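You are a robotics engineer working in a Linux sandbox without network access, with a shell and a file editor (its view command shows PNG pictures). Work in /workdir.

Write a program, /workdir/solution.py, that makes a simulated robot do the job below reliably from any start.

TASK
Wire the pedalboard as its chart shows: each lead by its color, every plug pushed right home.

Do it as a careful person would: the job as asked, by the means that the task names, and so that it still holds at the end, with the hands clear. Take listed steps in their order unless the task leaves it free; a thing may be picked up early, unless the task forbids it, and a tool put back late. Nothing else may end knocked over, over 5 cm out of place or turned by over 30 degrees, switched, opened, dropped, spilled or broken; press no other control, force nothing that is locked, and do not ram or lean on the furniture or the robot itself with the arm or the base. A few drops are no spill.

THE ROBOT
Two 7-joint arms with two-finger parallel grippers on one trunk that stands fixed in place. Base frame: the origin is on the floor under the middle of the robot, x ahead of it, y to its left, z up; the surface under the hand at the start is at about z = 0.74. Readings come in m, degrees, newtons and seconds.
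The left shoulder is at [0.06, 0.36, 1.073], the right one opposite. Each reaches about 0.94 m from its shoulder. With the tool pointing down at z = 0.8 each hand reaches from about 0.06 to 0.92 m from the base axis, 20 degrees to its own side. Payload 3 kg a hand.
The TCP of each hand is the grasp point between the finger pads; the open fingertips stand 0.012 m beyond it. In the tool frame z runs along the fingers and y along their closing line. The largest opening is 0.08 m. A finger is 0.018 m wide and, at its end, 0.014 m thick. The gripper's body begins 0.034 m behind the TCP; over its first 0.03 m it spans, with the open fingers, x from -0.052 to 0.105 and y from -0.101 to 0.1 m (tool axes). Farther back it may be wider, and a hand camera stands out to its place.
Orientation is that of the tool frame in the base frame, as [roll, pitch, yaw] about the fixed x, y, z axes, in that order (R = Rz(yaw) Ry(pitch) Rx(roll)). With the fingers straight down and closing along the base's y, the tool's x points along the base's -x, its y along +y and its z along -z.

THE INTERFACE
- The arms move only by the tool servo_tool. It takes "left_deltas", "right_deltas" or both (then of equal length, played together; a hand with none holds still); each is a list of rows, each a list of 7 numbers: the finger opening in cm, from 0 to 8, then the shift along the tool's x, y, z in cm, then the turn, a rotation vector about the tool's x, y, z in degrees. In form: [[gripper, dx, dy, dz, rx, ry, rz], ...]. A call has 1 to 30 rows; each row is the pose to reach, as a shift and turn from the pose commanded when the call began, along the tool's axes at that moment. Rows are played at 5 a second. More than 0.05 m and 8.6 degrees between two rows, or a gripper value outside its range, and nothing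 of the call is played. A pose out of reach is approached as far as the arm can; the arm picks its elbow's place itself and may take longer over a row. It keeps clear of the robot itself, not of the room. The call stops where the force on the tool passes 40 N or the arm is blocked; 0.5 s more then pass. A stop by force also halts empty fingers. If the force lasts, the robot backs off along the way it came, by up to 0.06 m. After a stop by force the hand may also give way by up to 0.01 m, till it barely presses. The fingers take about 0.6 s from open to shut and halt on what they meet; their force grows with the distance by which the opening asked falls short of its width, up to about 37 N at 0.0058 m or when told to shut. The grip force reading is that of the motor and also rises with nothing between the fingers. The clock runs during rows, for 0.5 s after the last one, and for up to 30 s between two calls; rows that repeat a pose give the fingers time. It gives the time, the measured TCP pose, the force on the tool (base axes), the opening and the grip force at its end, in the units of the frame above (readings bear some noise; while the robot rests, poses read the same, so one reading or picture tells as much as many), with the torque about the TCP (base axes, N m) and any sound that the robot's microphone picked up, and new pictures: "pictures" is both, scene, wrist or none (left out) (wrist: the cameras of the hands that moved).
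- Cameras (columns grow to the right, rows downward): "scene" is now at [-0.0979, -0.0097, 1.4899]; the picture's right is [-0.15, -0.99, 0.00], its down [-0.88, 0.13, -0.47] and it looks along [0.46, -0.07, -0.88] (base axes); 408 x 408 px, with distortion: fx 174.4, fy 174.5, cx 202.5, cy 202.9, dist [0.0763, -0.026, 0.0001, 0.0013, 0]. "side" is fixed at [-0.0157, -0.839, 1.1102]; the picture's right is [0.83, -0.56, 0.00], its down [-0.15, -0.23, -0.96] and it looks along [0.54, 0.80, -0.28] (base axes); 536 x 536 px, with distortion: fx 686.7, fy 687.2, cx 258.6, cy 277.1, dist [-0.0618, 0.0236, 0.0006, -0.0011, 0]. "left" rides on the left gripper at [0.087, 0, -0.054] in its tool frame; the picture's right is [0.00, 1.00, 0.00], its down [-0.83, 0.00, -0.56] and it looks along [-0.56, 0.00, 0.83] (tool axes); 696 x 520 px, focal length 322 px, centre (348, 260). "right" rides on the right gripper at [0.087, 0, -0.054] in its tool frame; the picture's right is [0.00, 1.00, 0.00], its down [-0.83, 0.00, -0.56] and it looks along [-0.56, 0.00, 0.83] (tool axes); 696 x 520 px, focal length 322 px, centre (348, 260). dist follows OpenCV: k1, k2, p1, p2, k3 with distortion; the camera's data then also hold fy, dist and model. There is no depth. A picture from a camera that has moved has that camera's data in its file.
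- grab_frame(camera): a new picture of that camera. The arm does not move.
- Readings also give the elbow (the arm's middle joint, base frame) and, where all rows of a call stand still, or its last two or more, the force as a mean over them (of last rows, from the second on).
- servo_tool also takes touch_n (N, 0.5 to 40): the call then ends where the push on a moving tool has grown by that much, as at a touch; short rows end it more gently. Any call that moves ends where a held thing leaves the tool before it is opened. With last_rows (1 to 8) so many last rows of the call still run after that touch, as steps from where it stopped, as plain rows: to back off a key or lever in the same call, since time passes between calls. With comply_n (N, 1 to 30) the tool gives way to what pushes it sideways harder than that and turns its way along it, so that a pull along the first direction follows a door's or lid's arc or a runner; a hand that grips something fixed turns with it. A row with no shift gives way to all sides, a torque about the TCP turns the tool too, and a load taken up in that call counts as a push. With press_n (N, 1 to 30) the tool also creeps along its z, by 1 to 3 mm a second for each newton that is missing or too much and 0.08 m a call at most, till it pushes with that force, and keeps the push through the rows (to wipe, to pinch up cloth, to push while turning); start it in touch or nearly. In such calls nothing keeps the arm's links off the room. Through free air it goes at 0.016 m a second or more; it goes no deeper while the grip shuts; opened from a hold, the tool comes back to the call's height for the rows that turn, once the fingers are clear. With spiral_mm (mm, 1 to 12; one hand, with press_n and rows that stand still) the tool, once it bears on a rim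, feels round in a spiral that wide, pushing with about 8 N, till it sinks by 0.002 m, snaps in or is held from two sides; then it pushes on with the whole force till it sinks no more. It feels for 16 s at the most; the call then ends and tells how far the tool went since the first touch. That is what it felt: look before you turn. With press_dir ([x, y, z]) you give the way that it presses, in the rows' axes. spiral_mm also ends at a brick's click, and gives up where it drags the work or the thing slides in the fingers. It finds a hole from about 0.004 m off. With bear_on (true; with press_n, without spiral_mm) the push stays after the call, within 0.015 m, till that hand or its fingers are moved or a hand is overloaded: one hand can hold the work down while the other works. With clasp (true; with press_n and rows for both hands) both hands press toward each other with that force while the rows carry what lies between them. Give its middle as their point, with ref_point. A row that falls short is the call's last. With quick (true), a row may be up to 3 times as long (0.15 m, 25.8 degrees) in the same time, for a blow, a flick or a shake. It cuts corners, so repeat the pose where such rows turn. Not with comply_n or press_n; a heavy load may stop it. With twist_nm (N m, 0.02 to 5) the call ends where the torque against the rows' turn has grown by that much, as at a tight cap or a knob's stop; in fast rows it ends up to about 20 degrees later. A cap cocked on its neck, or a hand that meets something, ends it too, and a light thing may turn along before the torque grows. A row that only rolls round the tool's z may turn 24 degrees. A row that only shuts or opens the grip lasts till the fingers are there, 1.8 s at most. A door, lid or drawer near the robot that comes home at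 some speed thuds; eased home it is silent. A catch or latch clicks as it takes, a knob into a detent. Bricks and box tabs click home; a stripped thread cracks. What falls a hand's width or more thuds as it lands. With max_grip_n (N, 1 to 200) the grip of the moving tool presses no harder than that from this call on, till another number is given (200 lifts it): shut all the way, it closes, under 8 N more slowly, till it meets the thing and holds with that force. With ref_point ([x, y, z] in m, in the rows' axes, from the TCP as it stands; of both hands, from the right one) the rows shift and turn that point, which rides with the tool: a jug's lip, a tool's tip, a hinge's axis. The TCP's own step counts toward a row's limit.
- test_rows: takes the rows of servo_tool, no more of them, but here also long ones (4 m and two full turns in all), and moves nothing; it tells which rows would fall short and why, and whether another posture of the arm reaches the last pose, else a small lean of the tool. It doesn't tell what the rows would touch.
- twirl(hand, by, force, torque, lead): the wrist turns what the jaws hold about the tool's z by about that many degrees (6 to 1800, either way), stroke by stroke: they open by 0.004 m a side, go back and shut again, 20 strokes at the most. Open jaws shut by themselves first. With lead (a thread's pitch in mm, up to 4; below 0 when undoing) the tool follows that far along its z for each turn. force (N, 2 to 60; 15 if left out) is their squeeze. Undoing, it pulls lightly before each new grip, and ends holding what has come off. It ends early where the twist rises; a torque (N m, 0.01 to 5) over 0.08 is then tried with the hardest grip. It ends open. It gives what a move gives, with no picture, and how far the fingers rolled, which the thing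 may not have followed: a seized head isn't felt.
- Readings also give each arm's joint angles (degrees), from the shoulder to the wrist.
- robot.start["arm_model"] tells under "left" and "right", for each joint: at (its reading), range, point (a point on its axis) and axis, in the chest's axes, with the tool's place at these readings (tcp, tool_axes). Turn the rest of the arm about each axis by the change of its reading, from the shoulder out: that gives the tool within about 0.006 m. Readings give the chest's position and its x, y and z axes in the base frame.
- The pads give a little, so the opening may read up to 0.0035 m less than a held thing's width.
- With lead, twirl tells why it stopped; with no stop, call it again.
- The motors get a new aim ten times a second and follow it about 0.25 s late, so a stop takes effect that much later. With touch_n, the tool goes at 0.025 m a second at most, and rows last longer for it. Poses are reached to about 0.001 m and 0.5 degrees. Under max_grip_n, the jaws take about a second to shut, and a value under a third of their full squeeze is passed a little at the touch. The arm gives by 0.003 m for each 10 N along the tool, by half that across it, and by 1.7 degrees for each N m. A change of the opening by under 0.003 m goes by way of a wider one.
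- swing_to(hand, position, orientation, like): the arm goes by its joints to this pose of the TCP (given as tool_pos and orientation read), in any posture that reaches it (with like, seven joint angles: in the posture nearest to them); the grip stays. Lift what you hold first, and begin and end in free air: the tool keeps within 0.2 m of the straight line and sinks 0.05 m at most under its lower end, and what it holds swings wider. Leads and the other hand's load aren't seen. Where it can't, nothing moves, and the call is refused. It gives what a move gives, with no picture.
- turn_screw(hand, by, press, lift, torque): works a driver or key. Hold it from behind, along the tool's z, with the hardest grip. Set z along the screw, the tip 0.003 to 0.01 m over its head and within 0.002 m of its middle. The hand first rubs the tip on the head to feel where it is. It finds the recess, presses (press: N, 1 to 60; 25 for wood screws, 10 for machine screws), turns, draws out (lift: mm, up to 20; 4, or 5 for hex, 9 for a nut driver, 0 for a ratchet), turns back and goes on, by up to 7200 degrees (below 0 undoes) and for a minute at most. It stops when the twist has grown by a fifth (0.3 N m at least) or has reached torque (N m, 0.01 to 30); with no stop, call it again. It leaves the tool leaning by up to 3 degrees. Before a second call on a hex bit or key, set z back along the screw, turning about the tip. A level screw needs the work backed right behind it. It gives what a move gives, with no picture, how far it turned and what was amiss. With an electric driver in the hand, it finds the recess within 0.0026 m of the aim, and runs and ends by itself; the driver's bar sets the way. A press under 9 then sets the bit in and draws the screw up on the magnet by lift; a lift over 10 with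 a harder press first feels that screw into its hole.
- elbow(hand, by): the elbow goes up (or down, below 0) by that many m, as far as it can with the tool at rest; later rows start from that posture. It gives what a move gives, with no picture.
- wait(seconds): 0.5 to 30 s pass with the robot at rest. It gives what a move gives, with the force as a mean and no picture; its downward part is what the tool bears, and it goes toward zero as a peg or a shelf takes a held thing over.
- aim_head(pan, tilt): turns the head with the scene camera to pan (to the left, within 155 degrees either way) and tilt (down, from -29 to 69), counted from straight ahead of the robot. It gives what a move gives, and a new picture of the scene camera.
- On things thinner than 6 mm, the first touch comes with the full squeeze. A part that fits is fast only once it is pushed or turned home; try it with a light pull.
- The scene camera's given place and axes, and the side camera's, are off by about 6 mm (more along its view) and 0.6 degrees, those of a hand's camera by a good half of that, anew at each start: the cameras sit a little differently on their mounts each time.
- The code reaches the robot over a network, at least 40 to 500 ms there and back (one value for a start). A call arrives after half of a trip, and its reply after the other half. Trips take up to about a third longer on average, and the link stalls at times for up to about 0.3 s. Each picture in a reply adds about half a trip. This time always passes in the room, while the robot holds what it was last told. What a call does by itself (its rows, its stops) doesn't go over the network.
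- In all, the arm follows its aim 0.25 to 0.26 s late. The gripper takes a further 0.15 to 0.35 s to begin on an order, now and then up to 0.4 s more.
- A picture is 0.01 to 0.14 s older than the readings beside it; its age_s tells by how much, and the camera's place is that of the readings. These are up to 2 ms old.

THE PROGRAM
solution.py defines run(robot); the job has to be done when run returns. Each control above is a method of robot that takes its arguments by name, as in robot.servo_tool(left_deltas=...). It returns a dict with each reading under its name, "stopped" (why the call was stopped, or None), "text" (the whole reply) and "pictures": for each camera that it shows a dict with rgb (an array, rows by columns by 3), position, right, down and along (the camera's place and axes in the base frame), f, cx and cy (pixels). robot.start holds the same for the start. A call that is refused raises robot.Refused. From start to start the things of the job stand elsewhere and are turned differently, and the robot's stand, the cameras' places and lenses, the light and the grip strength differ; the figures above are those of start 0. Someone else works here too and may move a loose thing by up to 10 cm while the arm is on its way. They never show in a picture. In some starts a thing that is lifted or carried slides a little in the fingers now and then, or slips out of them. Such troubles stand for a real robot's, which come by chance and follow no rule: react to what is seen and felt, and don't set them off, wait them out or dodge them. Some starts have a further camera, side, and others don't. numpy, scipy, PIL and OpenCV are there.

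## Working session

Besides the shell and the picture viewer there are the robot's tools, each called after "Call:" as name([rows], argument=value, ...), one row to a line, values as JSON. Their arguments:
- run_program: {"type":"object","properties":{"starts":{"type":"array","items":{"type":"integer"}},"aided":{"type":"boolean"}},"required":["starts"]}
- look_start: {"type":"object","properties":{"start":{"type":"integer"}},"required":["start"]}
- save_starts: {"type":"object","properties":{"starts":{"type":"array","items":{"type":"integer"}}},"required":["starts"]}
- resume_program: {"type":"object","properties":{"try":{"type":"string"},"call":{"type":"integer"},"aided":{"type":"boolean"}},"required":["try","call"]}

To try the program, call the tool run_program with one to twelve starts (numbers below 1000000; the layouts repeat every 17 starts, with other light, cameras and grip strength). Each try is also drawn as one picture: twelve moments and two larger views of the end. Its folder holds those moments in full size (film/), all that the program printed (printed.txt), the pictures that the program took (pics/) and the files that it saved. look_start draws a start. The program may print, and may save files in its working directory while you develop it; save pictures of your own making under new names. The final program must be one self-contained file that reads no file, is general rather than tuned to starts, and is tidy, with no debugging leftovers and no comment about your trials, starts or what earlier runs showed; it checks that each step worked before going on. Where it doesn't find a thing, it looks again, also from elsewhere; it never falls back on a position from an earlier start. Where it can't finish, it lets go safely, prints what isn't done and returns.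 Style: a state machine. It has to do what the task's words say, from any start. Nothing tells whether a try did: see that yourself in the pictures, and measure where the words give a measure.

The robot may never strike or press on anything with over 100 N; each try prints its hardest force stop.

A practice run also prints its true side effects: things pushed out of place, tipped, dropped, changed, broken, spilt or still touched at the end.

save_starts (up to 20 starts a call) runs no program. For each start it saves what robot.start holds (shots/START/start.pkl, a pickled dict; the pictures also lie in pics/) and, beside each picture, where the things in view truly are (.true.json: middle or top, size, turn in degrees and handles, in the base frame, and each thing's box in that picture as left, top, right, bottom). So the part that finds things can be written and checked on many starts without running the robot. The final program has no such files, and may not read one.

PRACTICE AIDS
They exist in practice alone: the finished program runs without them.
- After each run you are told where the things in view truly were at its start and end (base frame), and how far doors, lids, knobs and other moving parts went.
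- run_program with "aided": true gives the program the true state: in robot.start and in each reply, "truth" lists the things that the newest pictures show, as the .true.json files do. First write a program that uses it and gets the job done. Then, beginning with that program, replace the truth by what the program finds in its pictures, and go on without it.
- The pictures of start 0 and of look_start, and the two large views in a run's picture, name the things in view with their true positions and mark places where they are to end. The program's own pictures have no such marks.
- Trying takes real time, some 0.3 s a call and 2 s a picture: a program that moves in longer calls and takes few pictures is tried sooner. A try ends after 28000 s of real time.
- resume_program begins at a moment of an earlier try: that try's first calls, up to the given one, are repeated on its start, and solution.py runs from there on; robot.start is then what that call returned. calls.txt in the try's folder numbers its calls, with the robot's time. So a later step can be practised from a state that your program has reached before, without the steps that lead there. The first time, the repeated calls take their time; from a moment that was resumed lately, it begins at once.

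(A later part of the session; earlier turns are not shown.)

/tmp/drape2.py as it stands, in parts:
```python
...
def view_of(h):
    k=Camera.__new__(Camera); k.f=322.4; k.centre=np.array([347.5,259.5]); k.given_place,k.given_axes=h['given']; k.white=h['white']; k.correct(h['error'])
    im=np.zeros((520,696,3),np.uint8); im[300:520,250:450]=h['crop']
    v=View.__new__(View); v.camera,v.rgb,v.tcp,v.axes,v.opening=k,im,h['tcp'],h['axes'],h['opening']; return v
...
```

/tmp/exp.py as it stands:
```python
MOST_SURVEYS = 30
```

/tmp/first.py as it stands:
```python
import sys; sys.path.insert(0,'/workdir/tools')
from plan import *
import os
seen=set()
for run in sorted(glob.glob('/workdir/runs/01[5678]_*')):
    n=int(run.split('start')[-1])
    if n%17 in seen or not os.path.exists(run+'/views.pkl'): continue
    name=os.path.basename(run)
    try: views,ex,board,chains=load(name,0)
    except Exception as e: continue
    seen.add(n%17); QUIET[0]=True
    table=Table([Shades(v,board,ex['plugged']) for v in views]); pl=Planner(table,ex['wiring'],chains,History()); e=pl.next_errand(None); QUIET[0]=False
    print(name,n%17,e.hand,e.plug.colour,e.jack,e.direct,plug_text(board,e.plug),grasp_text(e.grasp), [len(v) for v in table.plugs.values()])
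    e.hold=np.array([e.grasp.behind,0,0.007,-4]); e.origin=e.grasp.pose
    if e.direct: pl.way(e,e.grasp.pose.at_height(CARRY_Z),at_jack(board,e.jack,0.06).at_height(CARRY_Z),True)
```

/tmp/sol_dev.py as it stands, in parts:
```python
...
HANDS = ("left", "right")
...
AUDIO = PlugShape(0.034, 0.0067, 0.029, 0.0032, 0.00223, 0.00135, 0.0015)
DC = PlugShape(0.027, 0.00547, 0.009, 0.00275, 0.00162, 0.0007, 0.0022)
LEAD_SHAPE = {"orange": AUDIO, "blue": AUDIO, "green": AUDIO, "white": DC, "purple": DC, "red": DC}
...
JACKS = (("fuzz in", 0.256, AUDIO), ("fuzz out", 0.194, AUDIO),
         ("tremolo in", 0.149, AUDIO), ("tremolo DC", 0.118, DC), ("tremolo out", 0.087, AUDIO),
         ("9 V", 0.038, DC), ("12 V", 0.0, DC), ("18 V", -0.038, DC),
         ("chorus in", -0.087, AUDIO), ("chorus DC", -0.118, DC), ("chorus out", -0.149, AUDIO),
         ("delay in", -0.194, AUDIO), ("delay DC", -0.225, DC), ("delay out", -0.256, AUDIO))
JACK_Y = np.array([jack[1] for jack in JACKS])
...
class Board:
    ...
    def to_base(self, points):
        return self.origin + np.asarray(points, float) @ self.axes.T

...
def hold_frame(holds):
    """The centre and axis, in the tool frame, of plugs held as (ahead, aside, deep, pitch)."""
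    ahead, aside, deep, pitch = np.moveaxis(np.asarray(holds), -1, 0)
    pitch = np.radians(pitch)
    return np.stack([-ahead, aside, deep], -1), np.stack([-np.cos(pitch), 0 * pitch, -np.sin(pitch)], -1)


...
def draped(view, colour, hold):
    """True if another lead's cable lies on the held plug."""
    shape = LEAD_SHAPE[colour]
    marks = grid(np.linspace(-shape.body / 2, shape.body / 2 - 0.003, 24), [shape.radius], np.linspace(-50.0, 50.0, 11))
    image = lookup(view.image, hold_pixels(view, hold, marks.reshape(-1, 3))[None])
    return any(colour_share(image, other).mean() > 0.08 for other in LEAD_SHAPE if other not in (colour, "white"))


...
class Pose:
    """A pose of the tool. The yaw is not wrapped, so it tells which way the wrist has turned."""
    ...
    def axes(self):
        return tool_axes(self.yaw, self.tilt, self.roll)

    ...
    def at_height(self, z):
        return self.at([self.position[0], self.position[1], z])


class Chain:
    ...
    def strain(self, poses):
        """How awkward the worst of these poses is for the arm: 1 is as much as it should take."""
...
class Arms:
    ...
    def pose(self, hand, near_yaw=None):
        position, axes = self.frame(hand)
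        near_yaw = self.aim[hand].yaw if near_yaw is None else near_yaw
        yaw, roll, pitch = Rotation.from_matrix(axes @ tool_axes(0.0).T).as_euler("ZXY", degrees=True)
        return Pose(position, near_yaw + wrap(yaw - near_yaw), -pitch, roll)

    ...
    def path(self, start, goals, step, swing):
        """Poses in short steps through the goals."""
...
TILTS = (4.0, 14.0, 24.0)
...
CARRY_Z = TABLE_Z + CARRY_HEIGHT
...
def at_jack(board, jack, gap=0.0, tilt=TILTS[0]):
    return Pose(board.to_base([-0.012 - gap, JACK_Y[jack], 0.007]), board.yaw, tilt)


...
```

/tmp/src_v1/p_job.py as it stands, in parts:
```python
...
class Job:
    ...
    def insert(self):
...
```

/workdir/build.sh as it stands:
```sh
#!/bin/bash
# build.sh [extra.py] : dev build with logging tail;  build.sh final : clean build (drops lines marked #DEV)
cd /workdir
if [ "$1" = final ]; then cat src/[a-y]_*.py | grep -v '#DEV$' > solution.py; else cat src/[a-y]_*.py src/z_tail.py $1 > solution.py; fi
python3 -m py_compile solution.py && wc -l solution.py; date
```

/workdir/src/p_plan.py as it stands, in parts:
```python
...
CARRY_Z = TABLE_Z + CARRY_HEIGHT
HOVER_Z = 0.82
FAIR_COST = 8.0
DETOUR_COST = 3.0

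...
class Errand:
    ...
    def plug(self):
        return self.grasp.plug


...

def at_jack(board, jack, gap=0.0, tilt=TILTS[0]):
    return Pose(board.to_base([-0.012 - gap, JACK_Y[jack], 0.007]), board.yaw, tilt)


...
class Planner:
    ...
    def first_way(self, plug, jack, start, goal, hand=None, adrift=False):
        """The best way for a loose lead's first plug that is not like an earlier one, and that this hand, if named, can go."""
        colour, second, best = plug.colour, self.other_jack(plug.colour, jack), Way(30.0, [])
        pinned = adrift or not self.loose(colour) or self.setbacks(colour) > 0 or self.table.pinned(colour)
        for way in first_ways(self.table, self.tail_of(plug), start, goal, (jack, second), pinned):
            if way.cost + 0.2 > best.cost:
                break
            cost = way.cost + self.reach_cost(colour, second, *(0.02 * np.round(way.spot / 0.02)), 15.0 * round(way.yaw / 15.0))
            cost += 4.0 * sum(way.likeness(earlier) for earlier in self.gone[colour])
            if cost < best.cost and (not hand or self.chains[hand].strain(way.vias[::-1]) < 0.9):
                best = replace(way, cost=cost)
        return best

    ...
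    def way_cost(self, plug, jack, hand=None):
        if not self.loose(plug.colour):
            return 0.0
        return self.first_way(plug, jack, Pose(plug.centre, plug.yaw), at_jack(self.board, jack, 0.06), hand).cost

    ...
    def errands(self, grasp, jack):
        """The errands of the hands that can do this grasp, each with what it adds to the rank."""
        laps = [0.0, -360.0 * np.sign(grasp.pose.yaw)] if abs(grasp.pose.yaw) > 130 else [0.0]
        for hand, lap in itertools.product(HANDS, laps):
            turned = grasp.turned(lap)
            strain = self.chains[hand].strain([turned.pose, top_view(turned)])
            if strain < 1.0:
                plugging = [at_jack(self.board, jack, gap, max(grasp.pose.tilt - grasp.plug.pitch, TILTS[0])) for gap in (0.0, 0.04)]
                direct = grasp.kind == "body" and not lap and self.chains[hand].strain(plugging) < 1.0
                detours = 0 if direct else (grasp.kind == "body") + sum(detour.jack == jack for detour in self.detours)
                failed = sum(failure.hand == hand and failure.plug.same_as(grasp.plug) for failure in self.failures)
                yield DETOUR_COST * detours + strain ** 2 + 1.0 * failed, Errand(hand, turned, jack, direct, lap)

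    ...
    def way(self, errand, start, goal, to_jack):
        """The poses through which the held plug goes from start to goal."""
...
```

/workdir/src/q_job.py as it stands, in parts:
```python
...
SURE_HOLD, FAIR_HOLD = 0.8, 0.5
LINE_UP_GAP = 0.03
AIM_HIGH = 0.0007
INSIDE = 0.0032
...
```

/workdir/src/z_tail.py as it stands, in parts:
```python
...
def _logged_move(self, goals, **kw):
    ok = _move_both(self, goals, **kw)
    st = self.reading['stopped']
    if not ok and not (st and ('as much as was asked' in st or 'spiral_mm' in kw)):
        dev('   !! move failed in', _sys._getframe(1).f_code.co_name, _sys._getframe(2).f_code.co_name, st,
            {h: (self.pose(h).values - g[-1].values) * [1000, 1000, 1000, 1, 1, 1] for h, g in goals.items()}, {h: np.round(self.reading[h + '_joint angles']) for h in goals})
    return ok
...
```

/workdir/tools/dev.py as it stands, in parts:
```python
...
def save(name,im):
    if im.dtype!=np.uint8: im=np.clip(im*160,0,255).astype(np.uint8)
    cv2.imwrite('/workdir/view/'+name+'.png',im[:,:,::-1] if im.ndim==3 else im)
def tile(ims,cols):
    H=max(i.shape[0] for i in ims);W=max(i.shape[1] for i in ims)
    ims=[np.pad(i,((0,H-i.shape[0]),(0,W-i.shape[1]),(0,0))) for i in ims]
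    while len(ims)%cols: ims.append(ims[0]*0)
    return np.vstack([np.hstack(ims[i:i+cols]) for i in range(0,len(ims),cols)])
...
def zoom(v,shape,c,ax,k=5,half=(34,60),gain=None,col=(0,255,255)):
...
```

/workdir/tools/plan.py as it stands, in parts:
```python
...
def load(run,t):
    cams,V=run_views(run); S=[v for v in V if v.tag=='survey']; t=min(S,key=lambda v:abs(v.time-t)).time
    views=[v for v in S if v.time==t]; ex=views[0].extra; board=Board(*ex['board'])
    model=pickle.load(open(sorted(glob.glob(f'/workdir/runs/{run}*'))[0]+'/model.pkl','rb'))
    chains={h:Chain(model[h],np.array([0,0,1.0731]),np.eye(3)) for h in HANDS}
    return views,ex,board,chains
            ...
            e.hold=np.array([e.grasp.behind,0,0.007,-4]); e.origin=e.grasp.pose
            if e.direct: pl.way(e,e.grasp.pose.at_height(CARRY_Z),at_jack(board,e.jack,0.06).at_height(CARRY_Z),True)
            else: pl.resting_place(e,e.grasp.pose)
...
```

```bash
cd /workdir && grep -h "move failed" runs/01[5-9]*/log.txt runs/02*/log.txt | grep " None " | sed 's/array(//g; s/   !! move failed in//' | cut -c1-220; cat > /tmp/r4.py <<'EOF'
import sys; sys.path.insert(0,'/workdir/tools')
from plan import *
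for run in ('026_start68','024_start81','026_start71','024_start69','024_start76'):
    views,ex,board,chains=load(run,50); print(run,board.origin*1000,board.yaw)
    for j in (1,2,3,4,8,9,10,11,12):
        sh=JACKS[j][2]; far=0.03+sh.pin+sh.body/2+0.002-0.012
        print(j,{h[0]:[round(float(chains[h].strain([p])),2) for p in (at_jack(board,j,0),at_jack(board,j,0.04),at_jack(board,j,far),at_jack(board,j,far).at_height(CARRY_Z),at_jack(board,j,0.06).at_height(CARRY_Z))] for h in HANDS})
EOF
python3 /tmp/r4.py
```

```text
 move swing None {'left': [ 1. , 10. ,  2. ,  2.8, -0.1, -0. ])} {'left': [ 50.,  71.,  50.,  45., -60.,  88., -51.])}
 move hover None {'left': [-22. ,   4.6,  70.7,   0.2,  -6. ,  -0.2])} {'left': [-127.,  -12.,  133.,  138., -164.,  -33.,  -23.])}
 move withdraw None {'left': [  1.1,  -0.2,   0.7, -13.3,  -0.1,  -0.1])} {'left': [ 92.,  95., -90., 130.,  90.,  95., 119.])}
 move withdraw None {'left': [  0.6,  -0.2,   0.4, -12.8,   0.3,   0.1])} {'left': [ 92.,  83., -87., 130.,  83.,  84., 119.])}
 move swing None {'right': [ 28.9, -78. ,  15.8, -22.7,  -1.2,  -0.2])} {'right': [ 30.,  67.,  70.,  76., -66.,  93., -15.])}
 move swing None {'right': [ 27. , -63.1,  14.7, -23.2,  -0.9,   0. ])} {'right': [ 25.,  66.,  73.,  87., -72.,  90., -32.])}
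 move swing None {'right': [ 28.6, -59.6,  13.4, -25.2,  -1.2,   0.2])} {'right': [ 51.,  34.,  26., 100., -36.,  58., -60.])}
 move swing None {'right': [ 22.2, -45.1,  10.9, -21.2,  -0.6,  -0.2])} {'right': [ 48.,  31.,  27., 106., -39.,  50., -75.])}
 move swing None {'right': [ 31.5, -81.9,  15.7, -23.9,  -1.6,   0.1])} {'right': [ 33.,  61.,  62.,  76., -58.,  89., -16.])}
 move swing None {'right': [ 29.5, -67.9,  12.9, -23.9,  -1.2,  -0.2])} {'right': [ 26.,  62.,  68.,  87., -68.,  86., -31.])}
 move swing None {'right': [ 13.9, -41.3,   9.6, -12.6,  -0.7,   0. ])} {'right': [ 31.,  65.,  66.,  75., -66.,  89., -27.])}
 move swing None {'right': [ 27.8, -62.9,  13.8, -25.6,  -1.1,   0. ])} {'right': [ 50.,  33.,  27., 100., -36.,  58., -58.])}
 move swing None {'right': [  9.4, -31.2,   6.8, -10.1,  -0.4,   0.1])} {'right': [ 31.,  66.,  66.,  75., -67.,  89., -30.])}
 move swing None {'left': [21.1, 49.2, 11.1, 22.1, -1.1,  0. ])} {'left': [ 51.,  23.,  25., 115., -33.,  52., -55.])}
 move hover None {'right': [ 1.2, -0.1, 67.5,  0.1, -0.1, -0.1])} {'right': [-48., -99.,  88., 174.,  90.,  95., -19.])}
 move swing None {'right': [  9.8, -30.7,   6.5,  -8. ,  -0.5,  -0.1])} {'right': [ 47.,  62.,  44.,  59., -47.,  87., -25.])}
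 move line_up None {'right': [-0.1, -0.8, 40.3, -0.2, -0.3,  0.4])} {'right': [ 164.,  -22., -128.,  158.,   68.,  -33.,  -36.])}
 move give_up_jack None {'right': [34.7, -3.2,  2.3,  0. , -0.4,  0.1])} {'right': [ 163.,  -19., -124.,  164.,   65.,  -33.,  -28.])}
 move convey None {'right': [   0.9, -177.1,  126.8,  -90.1,   -0. ,   -0.1])} {'right': [ 165.,    9., -135.,  142.,  163.,  -25., -132.])}
 move put_back None {'right': [ -39.2, -165.9,   -1.2,  -20.1,   -0.1,    0. ])} {'right': [ 164.,  -12., -113.,  132.,  130.,  -33., -104.])}
 move set_down None {'right': [  0.2,  -2.1, 169.3,   0. ,   0.2,   0.5])} {'right': [ 164.,  -18., -111.,  137.,  112.,  -33.,  -86.])}
 move withdraw None {'right': [-1.6, -1.8, 20.1,  0.5,  0.1,  0.4])} {'right': [ 165.,  -20., -112.,  140.,  104.,  -32.,  -78.])}
 move swing None {'left': [ 4. , 17. ,  2.9,  5.2, -0.4, -0.2])} {'left': [ 36.,  72.,  68.,  64., -73.,  92., -37.])}
 move swing None {'left': [ 5.7, 25.6,  4.5,  7.8, -0.6,  0.1])} {'left': [ 40.,  61.,  52.,  68., -56.,  84., -37.])}
 move swing None {'left': [ 6.1, 25. ,  2.3,  7.8, -0.6, -0.2])} {'left': [ 40.,  63.,  54.,  66., -59.,  85., -37.])}
 move swing None {'left': [ 4.4, 15.9,  1.5,  5. , -0.3,  0.2])} {'left': [ 38.,  70.,  64.,  63., -69.,  90., -37.])}
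 move swing None {'left': [ 4.7, 15.8,  3.8,  5.1, -0.1, -0.1])} {'left': [ 38.,  70.,  64.,  62., -68.,  90., -37.])}
 move swing None {'left': [ 5.8, 16.5,  1.5,  4.7, -0.4,  0.3])} {'left': [ 38.,  69.,  63.,  63., -68.,  90., -37.])}
 move swing None {'left': [ 3.1, 18. ,  2.7,  4.9, -0.3,  0.2])} {'left': [ 42.,  64.,  53.,  62., -57.,  87., -32.])}
 move swing None {'left': [ 3.1, 26.2,  4.6,  7.7, -0.7, -0.2])} {'left': [ 40.,  56.,  47.,  73., -48.,  82., -28.])}
 move swing None {'left': [14.4, 45.2,  7.2,  7.6, -0.9,  0.1])} {'left': [ 44.,  62.,  48.,  62., -41.,  89.,  10.])}
 move swing None {'left': [13.7, 45.5,  8.6,  7.5, -0.9, -0.1])} {'left': [ 43.,  62.,  50.,  62., -42.,  89.,  10.])}
 move swing None {'left': [ 8.8, 26.4,  5.2,  6. , -0.6, -0.1])} {'left': [ 42.,  62.,  51.,  64., -47.,  88.,  -5.])}
 move give_up_jack None {'right': [ 21.9,  -0.7, -12.6,   0. ,  -0.1,  -0.1])} {'right': [ 86.,  30., -72., 174., -34., -33.,  59.])}
 move convey None {'right': [ -14.3, -204.8,  -12.6,  -89.9,    0. ,   -0.1])} {'right': [ 86.,  30., -72., 174., -34., -33.,  59.])}
 move set_down None {'right': [ 1.3,  0.4, 64.9, -0.3,  0.1, -0.1])} {'right': [ 55.,  -8., -61., 174., -51.,  14., 118.])}
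 move withdraw None {'right': [  1.3,  -0.4, -50.2,  -0. ,  -0.3,  -0.4])} {'right': [ 51., -17., -58., 174., -53.,  23., 118.])}
 move push None {'left': [-10.1,   0.8,  -0.2,  -0.2,  -0.3,  -0.2])} {'left': [ 60.,  81., -12.,  27.,  10.,  71.,  52.])}
 move push None {'left': [-8. ,  0.3,  0.1, -0.2, -0. ,  0. ])} {'left': [52., 79., -6., 31.,  5., 70., 58.])}
 move push None {'left': [-15. ,   1. ,  -0.8,  -0.3,  -0.3,   0.1])} {'left': [ 50.,  84., -16.,  24.,  15.,  71.,  40.])}
 move push None {'left': [-7. ,  0.4,  0. , -0.1, -0. , -0.1])} {'left': [ 48.,  84.,   2.,  25., -12.,  63.,  50.])}
 move push None {'right': [-11.2,  -0. ,  -0.6,   0.1,  -0.2,   0.1])} {'right': [ 44.,  82., -11.,  24.,  13.,  75.,  42.])}
026_start68 [532.6 -93.5 785.6] -3.662039611974618
1 {'l': [0.03, 0.1, 0.26, 0.3, 0.26], 'r': [0.03, 0.03, 0.03, 0.02, 0.02]}
2 {'l': [0.03, 0.03, 0.1, 0.14, 0.1], 'r': [0.03, 0.03, 0.04, 0.03, 0.03]}
3 {'l': [0.03, 0.03, 0.03, 0.02, 0.02], 'r': [0.03, 0.04, 0.04, 0.02, 0.03]}
4 {'l': [0.03, 0.03, 0.04, 0.02, 0.02], 'r': [0.03, 0.04, 0.04, 0.03, 0.03]}
8 {'l': [0.02, 0.02, 0.03, 0.02, 0.02], 'r': [0.2, 0.43, 0.58, 0.63, 0.59]}
9 {'l': [0.02, 0.02, 0.02, 0.02, 0.02], 'r': [0.28, 0.52, 0.54, 0.59, 0.69]}
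10 {'l': [0.09, 0.02, 0.02, 0.02, 0.02], 'r': [0.36, 0.6, 0.75, 0.8, 0.77]}
11 {'l': [0.49, 0.2, 0.24, 0.22, 0.21], 'r': [0.44, 0.69, 0.84, 0.9, 0.86]}
12 {'l': [1.1, 0.52, 0.5, 0.45, 0.38], 'r': [0.48, 0.73, 0.75, 0.8, 0.91]}
024_start81 [521.2 -72.6 786.1] -5.172486743217864
1 {'l': [0.03, 0.22, 0.37, 0.42, 0.38], 'r': [0.03, 0.03, 0.03, 0.02, 0.02]}
2 {'l': [0.03, 0.08, 0.23, 0.27, 0.24], 'r': [0.03, 0.03, 0.04, 0.03, 0.03]}
3 {'l': [0.03, 0.04, 0.04, 0.02, 0.13], 'r': [0.03, 0.04, 0.04, 0.03, 0.03]}
4 {'l': [0.03, 0.03, 0.04, 0.04, 0.02], 'r': [0.03, 0.04, 0.04, 0.03, 0.03]}
8 {'l': [0.02, 0.03, 0.03, 0.02, 0.02], 'r': [0.22, 0.45, 0.58, 0.63, 0.6]}
9 {'l': [0.02, 0.02, 0.03, 0.02, 0.02], 'r': [0.32, 0.55, 0.56, 0.61, 0.71]}
10 {'l': [0.02, 0.02, 0.03, 0.02, 0.02], 'r': [0.41, 0.64, 0.79, 0.84, 0.81]}
11 {'l': [0.17, 0.1, 0.17, 0.15, 0.14], 'r': [0.52, 0.75, 0.9, 0.96, 0.92]}
12 {'l': [0.45, 0.27, 0.27, 0.26, 0.3], 'r': [0.57, 0.81, 0.83, 0.88, 0.99]}
026_start71 [540.7  67.4 786. ] 0.575038836394059
1 {'l': [0.29, 0.54, 0.7, 0.75, 0.72], 'r': [0.37, 0.12, 0.08, 0.07, 0.05]}
2 {'l': [0.21, 0.46, 0.61, 0.66, 0.63], 'r': [0.02, 0.02, 0.02, 0.02, 0.02]}
3 {'l': [0.14, 0.38, 0.4, 0.44, 0.55], 'r': [0.02, 0.02, 0.02, 0.02, 0.02]}
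4 {'l': [0.05, 0.3, 0.45, 0.49, 0.46], 'r': [0.02, 0.03, 0.03, 0.02, 0.02]}
8 {'l': [0.03, 0.03, 0.04, 0.03, 0.02], 'r': [0.03, 0.04, 0.04, 0.02, 0.02]}
9 {'l': [0.03, 0.03, 0.03, 0.02, 0.02], 'r': [0.03, 0.04, 0.04, 0.02, 0.07]}
10 {'l': [0.03, 0.03, 0.03, 0.02, 0.02], 'r': [0.03, 0.04, 0.18, 0.23, 0.19]}
11 {'l': [0.02, 0.03, 0.03, 0.02, 0.02], 'r': [0.03, 0.2, 0.35, 0.39, 0.36]}
12 {'l': [0.02, 0.03, 0.03, 0.02, 0.02], 'r': [0.04, 0.29, 0.3, 0.35, 0.45]}
024_start69 [570.  -31.1 785.8] 9.032670244835941
1 {'l': [0.06, 0.28, 0.42, 0.46, 0.43], 'r': [0.02, 0.02, 0.03, 0.02, 0.02]}
2 {'l': [0.04, 0.09, 0.23, 0.27, 0.24], 'r': [0.02, 0.02, 0.03, 0.02, 0.02]}
3 {'l': [0.04, 0.04, 0.04, 0.03, 0.09], 'r': [0.02, 0.02, 0.03, 0.02, 0.02]}
4 {'l': [0.03, 0.04, 0.04, 0.03, 0.03], 'r': [0.02, 0.03, 0.03, 0.02, 0.02]}
8 {'l': [0.02, 0.03, 0.03, 0.02, 0.02], 'r': [0.02, 0.02, 0.11, 0.15, 0.11]}
9 {'l': [0.02, 0.02, 0.03, 0.02, 0.02], 'r': [0.01, 0.02, 0.02, 0.06, 0.18]}
10 {'l': [0.09, 0.02, 0.02, 0.02, 0.02], 'r': [0.01, 0.05, 0.22, 0.27, 0.23]}
11 {'l': [0.53, 0.27, 0.13, 0.1, 0.13], 'r': [0.01, 0.09, 0.27, 0.31, 0.27]}
12 {'l': [inf, 0.64, 0.61, 0.56, 0.44], 'r': [0.0, 0.11, 0.13, 0.17, 0.29]}
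024_start76 [511.3 -15.1 786.3] 7.717241611770803
1 {'l': [0.44, 0.65, 0.78, 0.83, 0.8], 'r': [0.02, 0.03, 0.03, 0.02, 0.02]}
2 {'l': [0.27, 0.47, 0.59, 0.64, 0.61], 'r': [0.03, 0.03, 0.03, 0.02, 0.02]}
3 {'l': [0.14, 0.34, 0.35, 0.39, 0.47], 'r': [0.03, 0.03, 0.03, 0.02, 0.02]}
4 {'l': [0.04, 0.19, 0.31, 0.35, 0.32], 'r': [0.03, 0.03, 0.04, 0.02, 0.02]}
8 {'l': [0.03, 0.03, 0.03, 0.03, 0.03], 'r': [0.03, 0.25, 0.4, 0.45, 0.41]}
9 {'l': [0.03, 0.03, 0.03, 0.02, 0.03], 'r': [0.07, 0.33, 0.34, 0.39, 0.5]}
10 {'l': [0.03, 0.03, 0.03, 0.02, 0.02], 'r': [0.14, 0.39, 0.55, 0.6, 0.56]}
11 {'l': [0.02, 0.02, 0.03, 0.02, 0.02], 'r': [0.21, 0.47, 0.63, 0.68, 0.64]}
12 {'l': [0.21, 0.03, 0.02, 0.02, 0.02], 'r': [0.24, 0.5, 0.52, 0.56, 0.68]}
```

```bash
cd /workdir && python3 - <<'EOF'
p='src/p_plan.py'; s=open(p).read()
def sub(a,b):
    global s
    assert s.count(a)==1,(s.count(a),a)
    s=s.replace(a,b)
sub('''def at_jack(board, jack, gap=0.0, tilt=TILTS[0]):
    return Pose(board.to_base([-0.012 - gap, JACK_Y[jack], 0.007]), board.yaw, tilt)
''','''def at_jack(board, jack, tilt=TILTS[0]):
    """About where the tool is when it has carried a plug to this jack, and when it has pushed it home."""
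    shape = JACKS[jack][2]
    ready, home = (Pose(board.to_base([x, JACK_Y[jack], 0.007]), board.yaw, tilt)
                   for x in (-LINE_UP_GAP - shape.pin - shape.body / 2 - 0.002, -0.012))
    return ready.at_height(CARRY_Z), home
''')
sub('HOVER_Z = 0.82\n','HOVER_Z = 0.82\nLINE_UP_GAP = 0.03\n')
sub('self.chains[hand].strain(way.vias[::-1]) < 0.9','self.chains[hand].strain(way.vias[::-1]) < 1.0')
sub('at_jack(self.board, jack, 0.06), hand).cost','at_jack(self.board, jack)[0], hand).cost')
sub('''plugging = [at_jack(self.board, jack, gap, max(grasp.pose.tilt - grasp.plug.pitch, TILTS[0])) for gap in (0.0, 0.04)]''','''plugging = at_jack(self.board, jack, max(grasp.pose.tilt - grasp.plug.pitch, TILTS[0]))''')
open(p,'w').write(s)
p='src/q_job.py'; s=open(p).read()
sub('LINE_UP_GAP = 0.03\n','')
open(p,'w').write(s)
EOF
sed -i 's/at_jack(board,e.jack,0.06).at_height(CARRY_Z)/at_jack(board,e.jack)[0]/' tools/plan.py; grep -n "at_jack" /tmp/first.py src/*.py | cut -c1-140; sed -n 14,30p runs/026_start68/log.txt;  python3 tools/plan.py 026_start68:66 026_start68:136 026_start68:270 026_start68:990 q| cut -c1-200
```

```text
/tmp/first.py:15:    if e.direct: pl.way(e,e.grasp.pose.at_height(CARRY_Z),at_jack(board,e.jack,0.06).at_height(CARRY_Z),True)
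src/p_plan.py:42:def at_jack(board, jack, tilt=TILTS[0]):
src/p_plan.py:119:        return self.first_way(plug, jack, Pose(plug.centre, plug.yaw), at_jack(self.board, jack)[0], hand).cost
src/p_plan.py:167:                plugging = at_jack(self.board, jack, max(grasp.pose.tilt - grasp.plug.pitch, TILTS[0]))
   green 11 (d65 y148 h6 yaw94 p0 s1.00) 5.0 [body skew64 tilt14 open71 behind-3 z15 cost2.9]
== approach t=67
  >> left green 11 True (d34 y-82 h6 yaw-78 p0 s1.00) [body skew-64 tilt24 open71 behind-3 z16 cost3.3]
== measure_plug t=78
   fit (d35 y-79 h7 yaw-78 p-1 s1.00) [body skew-64 tilt23 open71 behind-3 z16 cost3.4]
== take t=83
   down False [0.9 0.6 0.4] [-0.4 -0.8  0.3]
   shut 12.4 [  3.1   0.   10.8 -24.9] [-0.   0.1  0.7]
== lift t=100
   lifted True 12.4 over 0.00 [ 0.2  0.1 -0.5]
   hold [  5.4   0.2  10.7 -23.4] 0.39
== lay_down t=107
   place [-150. -225.] -90.0 1.7
   conveyed True 12.4 [-0.4  0.4 -0.2]
== withdraw t=122
   risen True over 0.00
== survey t=128
026_start68:66 1.0 1.2 4.7 ('left', 'green', 11, np.True_, '(d35 y-82 h6 yaw-78 p0 s1.00)', '[body skew-64 tilt24 open71 behind-3 z16 cost3.3]')
   via [-38.5 -83.4  95. ] tail [-180.7  -59. ] 113 c5.4 low [ -58.2 -138.7] -7
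026_start68:136 1.0 1.0 8.1 ('right', 'green', 11, np.True_, '(d137 y-6 h6 yaw87 p0 s0.99)', '[body skew0 tilt4 open27 behind2 z17 cost2.0]')
   via [-100.   -88.2  265.8] tail [-180.7  -59. ] 113 c6.6 low [-100. -224.] -90
026_start68:270 1.2 1.2 9.3 ('right', 'green', 11, np.True_, '(d189 y-27 h6 yaw95 p0 s1.00)', '[body skew0 tilt4 open27 behind2 z17 cost1.5]')
   via [-100.   -88.2  265.8] tail [-180.7  -59. ] 113 c7.6 low [-100. -224.] -90
026_start68:990 1.1 0.6 17.5 ('right', 'red', 12, np.True_, '(d114 y-298 h6 yaw-58 p0 s1.00)', '[body skew24 tilt4 open35 behind1 z14 cost1.0]')
   via [-85.  140.  448.8] tail [-137.9  114.5] 104 c1.6 low [ -54.5 -225. ] 0
```

```bash
cd /workdir && cat > /tmp/drape3.py <<'EOF'
import sys; sys.path.insert(0,'/tmp')
from drape2 import *
for tag in ('lift','line_up'):
  for lo,hi in ((-60,-28),(-28,-19),(-19,-9),(-9,2),(2,40)):
    for sh in (AUDIO,DC):
        a=np.array([h['ag'] for h in H if lo<=h['hold'][3]<hi and h['tag']==tag and LEAD_SHAPE[h['col']] is sh])
        if len(a): print(tag,lo,hi,'A' if sh is AUDIO else 'D',len(a),np.round(100*np.percentile(a,[5,25,50,75])),'<.5:',int((a<.5).sum()))
S=sorted([h for h in H if int(h['run'][:3])>=18 and not draped(view_of(h),h['col'],h['hold'])],key=lambda h:h['ag'])[:24]
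ims=[]
for h in S:
    v=view_of(h); c,ax=hold_frame(h['hold']); im=zoom(v,LEAD_SHAPE[h['col']],v.tcp+v.axes@c,v.axes@ax,k=2,half=(48,76))
    cv2.putText(im,'%s %s %.0f a%.2f'%(h['run'][1:3],h['run'][9:],h['t'],h['ag']),(2,12),0,0.42,(255,255,0),1); cv2.putText(im,str(np.round(h['hold']*[1e3,1e3,1e3,1])),(2,296),0,0.42,(255,255,0),1); ims.append(im)
save('a',tile(ims,8))
EOF
python3 /tmp/drape3.py
```

```text
lift -60 -28 A 1 [34. 34. 34. 34.] <.5: 1
lift -60 -28 D 1 [52. 52. 52. 52.] <.5: 0
lift -28 -19 A 18 [26. 34. 48. 80.] <.5: 10
lift -28 -19 D 21 [32. 50. 57. 70.] <.5: 5
lift -19 -9 A 23 [28. 66. 80. 82.] <.5: 5
lift -19 -9 D 25 [55. 68. 75. 84.] <.5: 1
lift -9 2 A 398 [68. 86. 91. 93.] <.5: 4
lift -9 2 D 370 [77. 86. 91. 93.] <.5: 1
lift 2 40 A 6 [48. 52. 62. 70.] <.5: 1
lift 2 40 D 14 [55. 67. 76. 82.] <.5: 1
line_up -60 -28 D 1 [50. 50. 50. 50.] <.5: 0
line_up -28 -19 A 7 [56. 75. 80. 83.] <.5: 0
line_up -28 -19 D 17 [43. 59. 73. 80.] <.5: 3
line_up -19 -9 A 17 [34. 55. 84. 86.] <.5: 4
line_up -19 -9 D 26 [53. 73. 76. 86.] <.5: 1
line_up -9 2 A 369 [80. 91. 95. 98.] <.5: 2
line_up -9 2 D 354 [80. 89. 95. 98.] <.5: 0
line_up 2 40 A 8 [85. 90. 95. 97.] <.5: 0
line_up 2 40 D 3 [85. 90. 95. 97.] <.5: 0
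```

View /workdir/view/a.png

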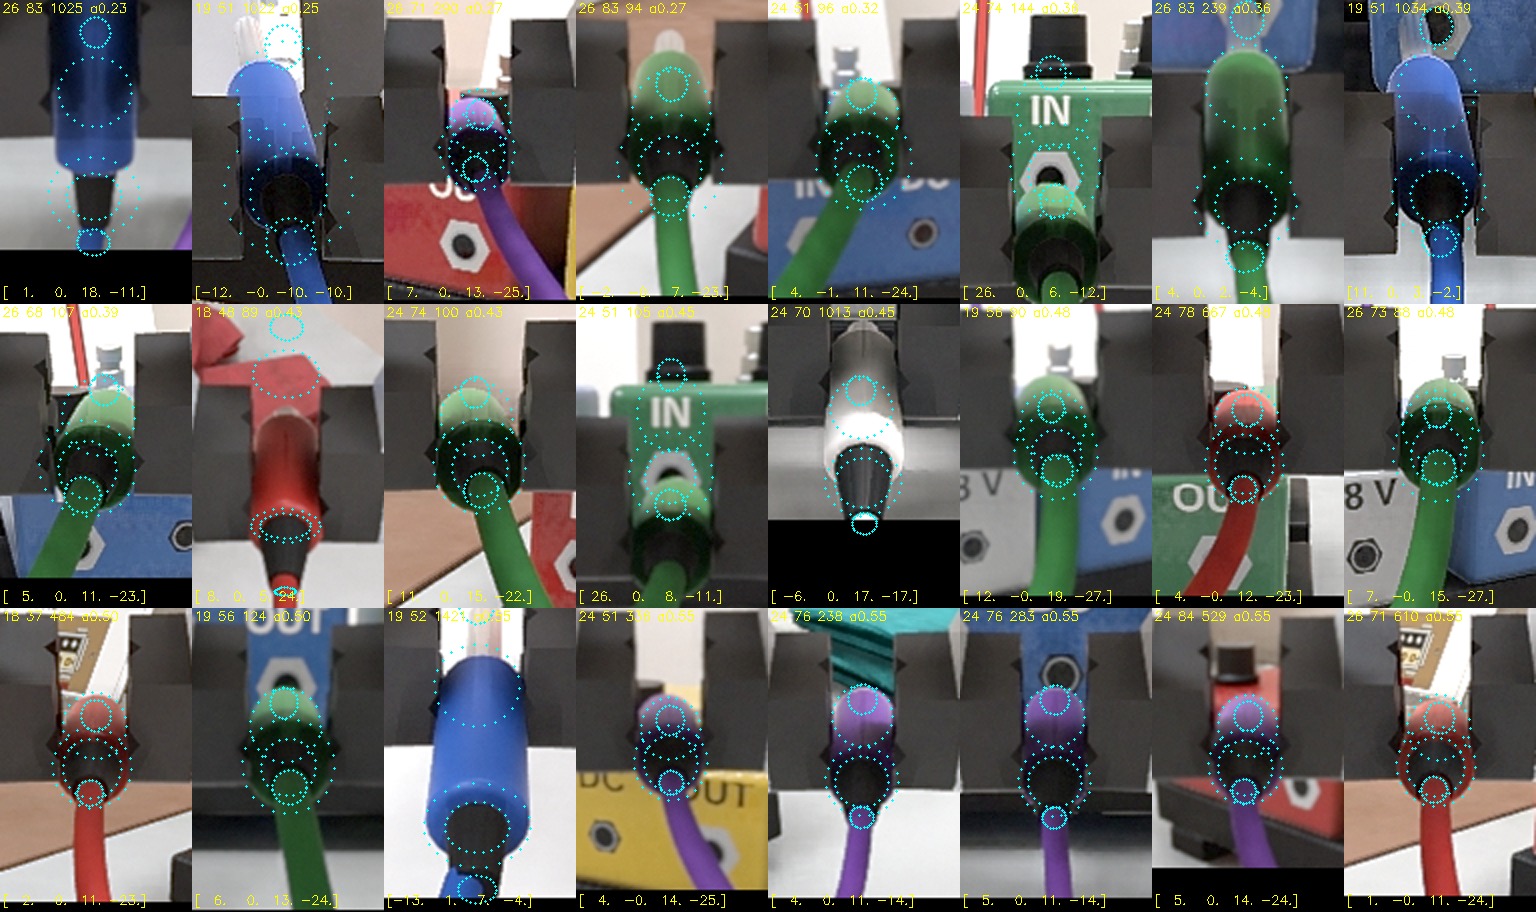

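```bash
cd /workdir && sed -i 's/at_jack(board,e.jack,0.06).at_height(CARRY_Z)/at_jack(board,e.jack)[0]/' /tmp/first.py && python3 /tmp/first.py 2>&1 | cut -c1-220 && ./build.sh /tmp/exp.py && python3 -m pyflakes solution.py 2>/dev/null | head
```

```text
015_start0 0 left green 11 True (d34 y-82 h6 yaw-79 p0 s1.00) [body skew-64 tilt24 open71 behind-3 z16 cost3.5] [2, 2, 2, 2, 2, 2]
   via [-37.7 -83.1  95. ] tail [-180.7  -59. ] 113 c5.5 low [ -57.8 -138.6] -8
015_start1 1 left green 11 True (d101 y59 h6 yaw-102 p0 s1.00) [body skew34 tilt4 open44 behind1 z17 cost3.1] [2, 2, 2, 2, 2, 2]
   via [-100.2   60.3   95. ] tail [-180.7  -59. ] 112 c5.9 low [-160. -200.] -68
015_start10 10 left green 10 False (d58 y199 h6 yaw85 p0 s0.97) [rake skew0 tilt24 open0 behind43 z16 cost4.5] [2, 2, 2, 2, 2, 2]
015_start11 11 right green 11 True (d123 y224 h6 yaw93 p0 s0.95) [body skew0 tilt4 open27 behind2 z14 cost0.0] [2, 2, 2, 2, 2, 2]
   via [-140.   -88.2  265.8] tail [-180.7  -59. ] 114 c4.2 low [-140. -224.] -90
015_start2 2 left green 10 False (d68 y260 h6 yaw87 p0 s0.97) [rake skew0 tilt24 open0 behind43 z16 cost4.5] [2, 2, 2, 2, 2, 2]
015_start3 3 left green 11 True (d65 y308 h6 yaw86 p0 s0.95) [body skew-12 tilt4 open32 behind2 z14 cost0.5] [2, 2, 2, 2, 2, 2]
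   via [-160.   -88.2  265.8] tail [-187.9  -64.8] 118 c9.3 low [-160. -224.] -90
015_start4 4 right green 11 True (d115 y66 h6 yaw-91 p0 s1.00) [body skew0 tilt4 open27 behind2 z15 cost0.0] [2, 2, 2, 2, 2, 2]
   via [-115.4   68.4   95. ] tail [-180.7  -59. ] 113 c5.7 low [-96.7 -62.8] -46
015_start5 5 right green 11 True (d55 y-23 h5 yaw-92 p0 s1.00) [body skew-64 tilt24 open71 behind-3 z16 cost3.2] [2, 2, 2, 2, 2, 2]
   via [-59.  -23.5  95. ] tail [-183.2  -61. ] 113 c4.1 low [-120. -200.] -14
015_start7 7 left green 11 True (d114 y212 h6 yaw94 p0 s0.99) [body skew0 tilt4 open27 behind2 z15 cost0.0] [2, 2, 2, 2, 2, 2]
   via [-140.   -88.2  265.8] tail [-180.7  -59. ] 114 c5.3 low [-140. -224.] -90
015_start8 8 left green 11 True (d91 y19 h6 yaw-97 p0 s1.00) [body skew43 tilt4 open47 behind-0 z17 cost3.8] [2, 2, 2, 2, 2, 2]
   via [-90.9  19.4  95. ] tail [-180.7  -59. ] 113 c6.3 low [-160.    0.] -70
016_start23 6 right green 11 False (d47 y23 h6 yaw-90 p0 s1.00) [rake skew0 tilt24 open0 behind43 z16 cost4.5] [2, 2, 2, 2, 2, 2]
016_start26 9 right green 10 True (d111 y177 h6 yaw96 p0 s0.99) [body skew-51 tilt4 open52 behind-1 z14 cost2.6] [2, 2, 2, 2, 2, 2]
   via [-140.  -224.8  265.8] tail [-182.2 -282.8] -115 c5.5 low [-140.  -89.] 90
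016_start29 12 left green 11 True (d67 y225 h6 yaw87 p0 s0.98) [body skew64 tilt4 open71 behind-3 z14 cost2.6] [2, 2, 2, 2, 2, 2]
   via [-120.   -88.2  265.8] tail [-180.7  -59. ] 114 c9.3 low [-120. -224.] -90
016_start30 13 left green 11 True (d121 y268 h6 yaw94 p0 s0.99) [body skew0 tilt4 open27 behind2 z14 cost0.0] [2, 2, 2, 2, 2, 2]
   via [-140.   -88.2  265.8] tail [-180.7  -59. ] 114 c7.6 low [-140. -224.] -90
016_start31 14 left red 12 True (d69 y-289 h6 yaw-73 p0 s0.99) [body skew34 tilt4 open39 behind1 z14 cost1.6] [2, 2, 2, 2, 2, 2]
   via [-110.   140.   448.8] tail [-159.8  108.8] 107 c3.3 low [ -54.5 -225. ] 0
016_start32 15 left green 11 True (d66 y260 h7 yaw85 p0 s0.99) [body skew64 tilt4 open71 behind-3 z15 cost2.6] [2, 2, 2, 2, 2, 2]
   via [-140.   -88.2  265.8] tail [-180.7  -59. ] 114 c8.0 low [-140. -224.] -90
016_start33 16 right green 10 True (d108 y193 h6 yaw94 p0 s0.99) [body skew-34 tilt4 open44 behind1 z14 cost1.4] [2, 2, 2, 2, 2, 2]
   via [-140.  -194.8  265.8] tail [-200.5 -266.3] -125 c9.1 low [-140.  -59.] 90
2279 solution.py
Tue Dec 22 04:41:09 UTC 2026
```

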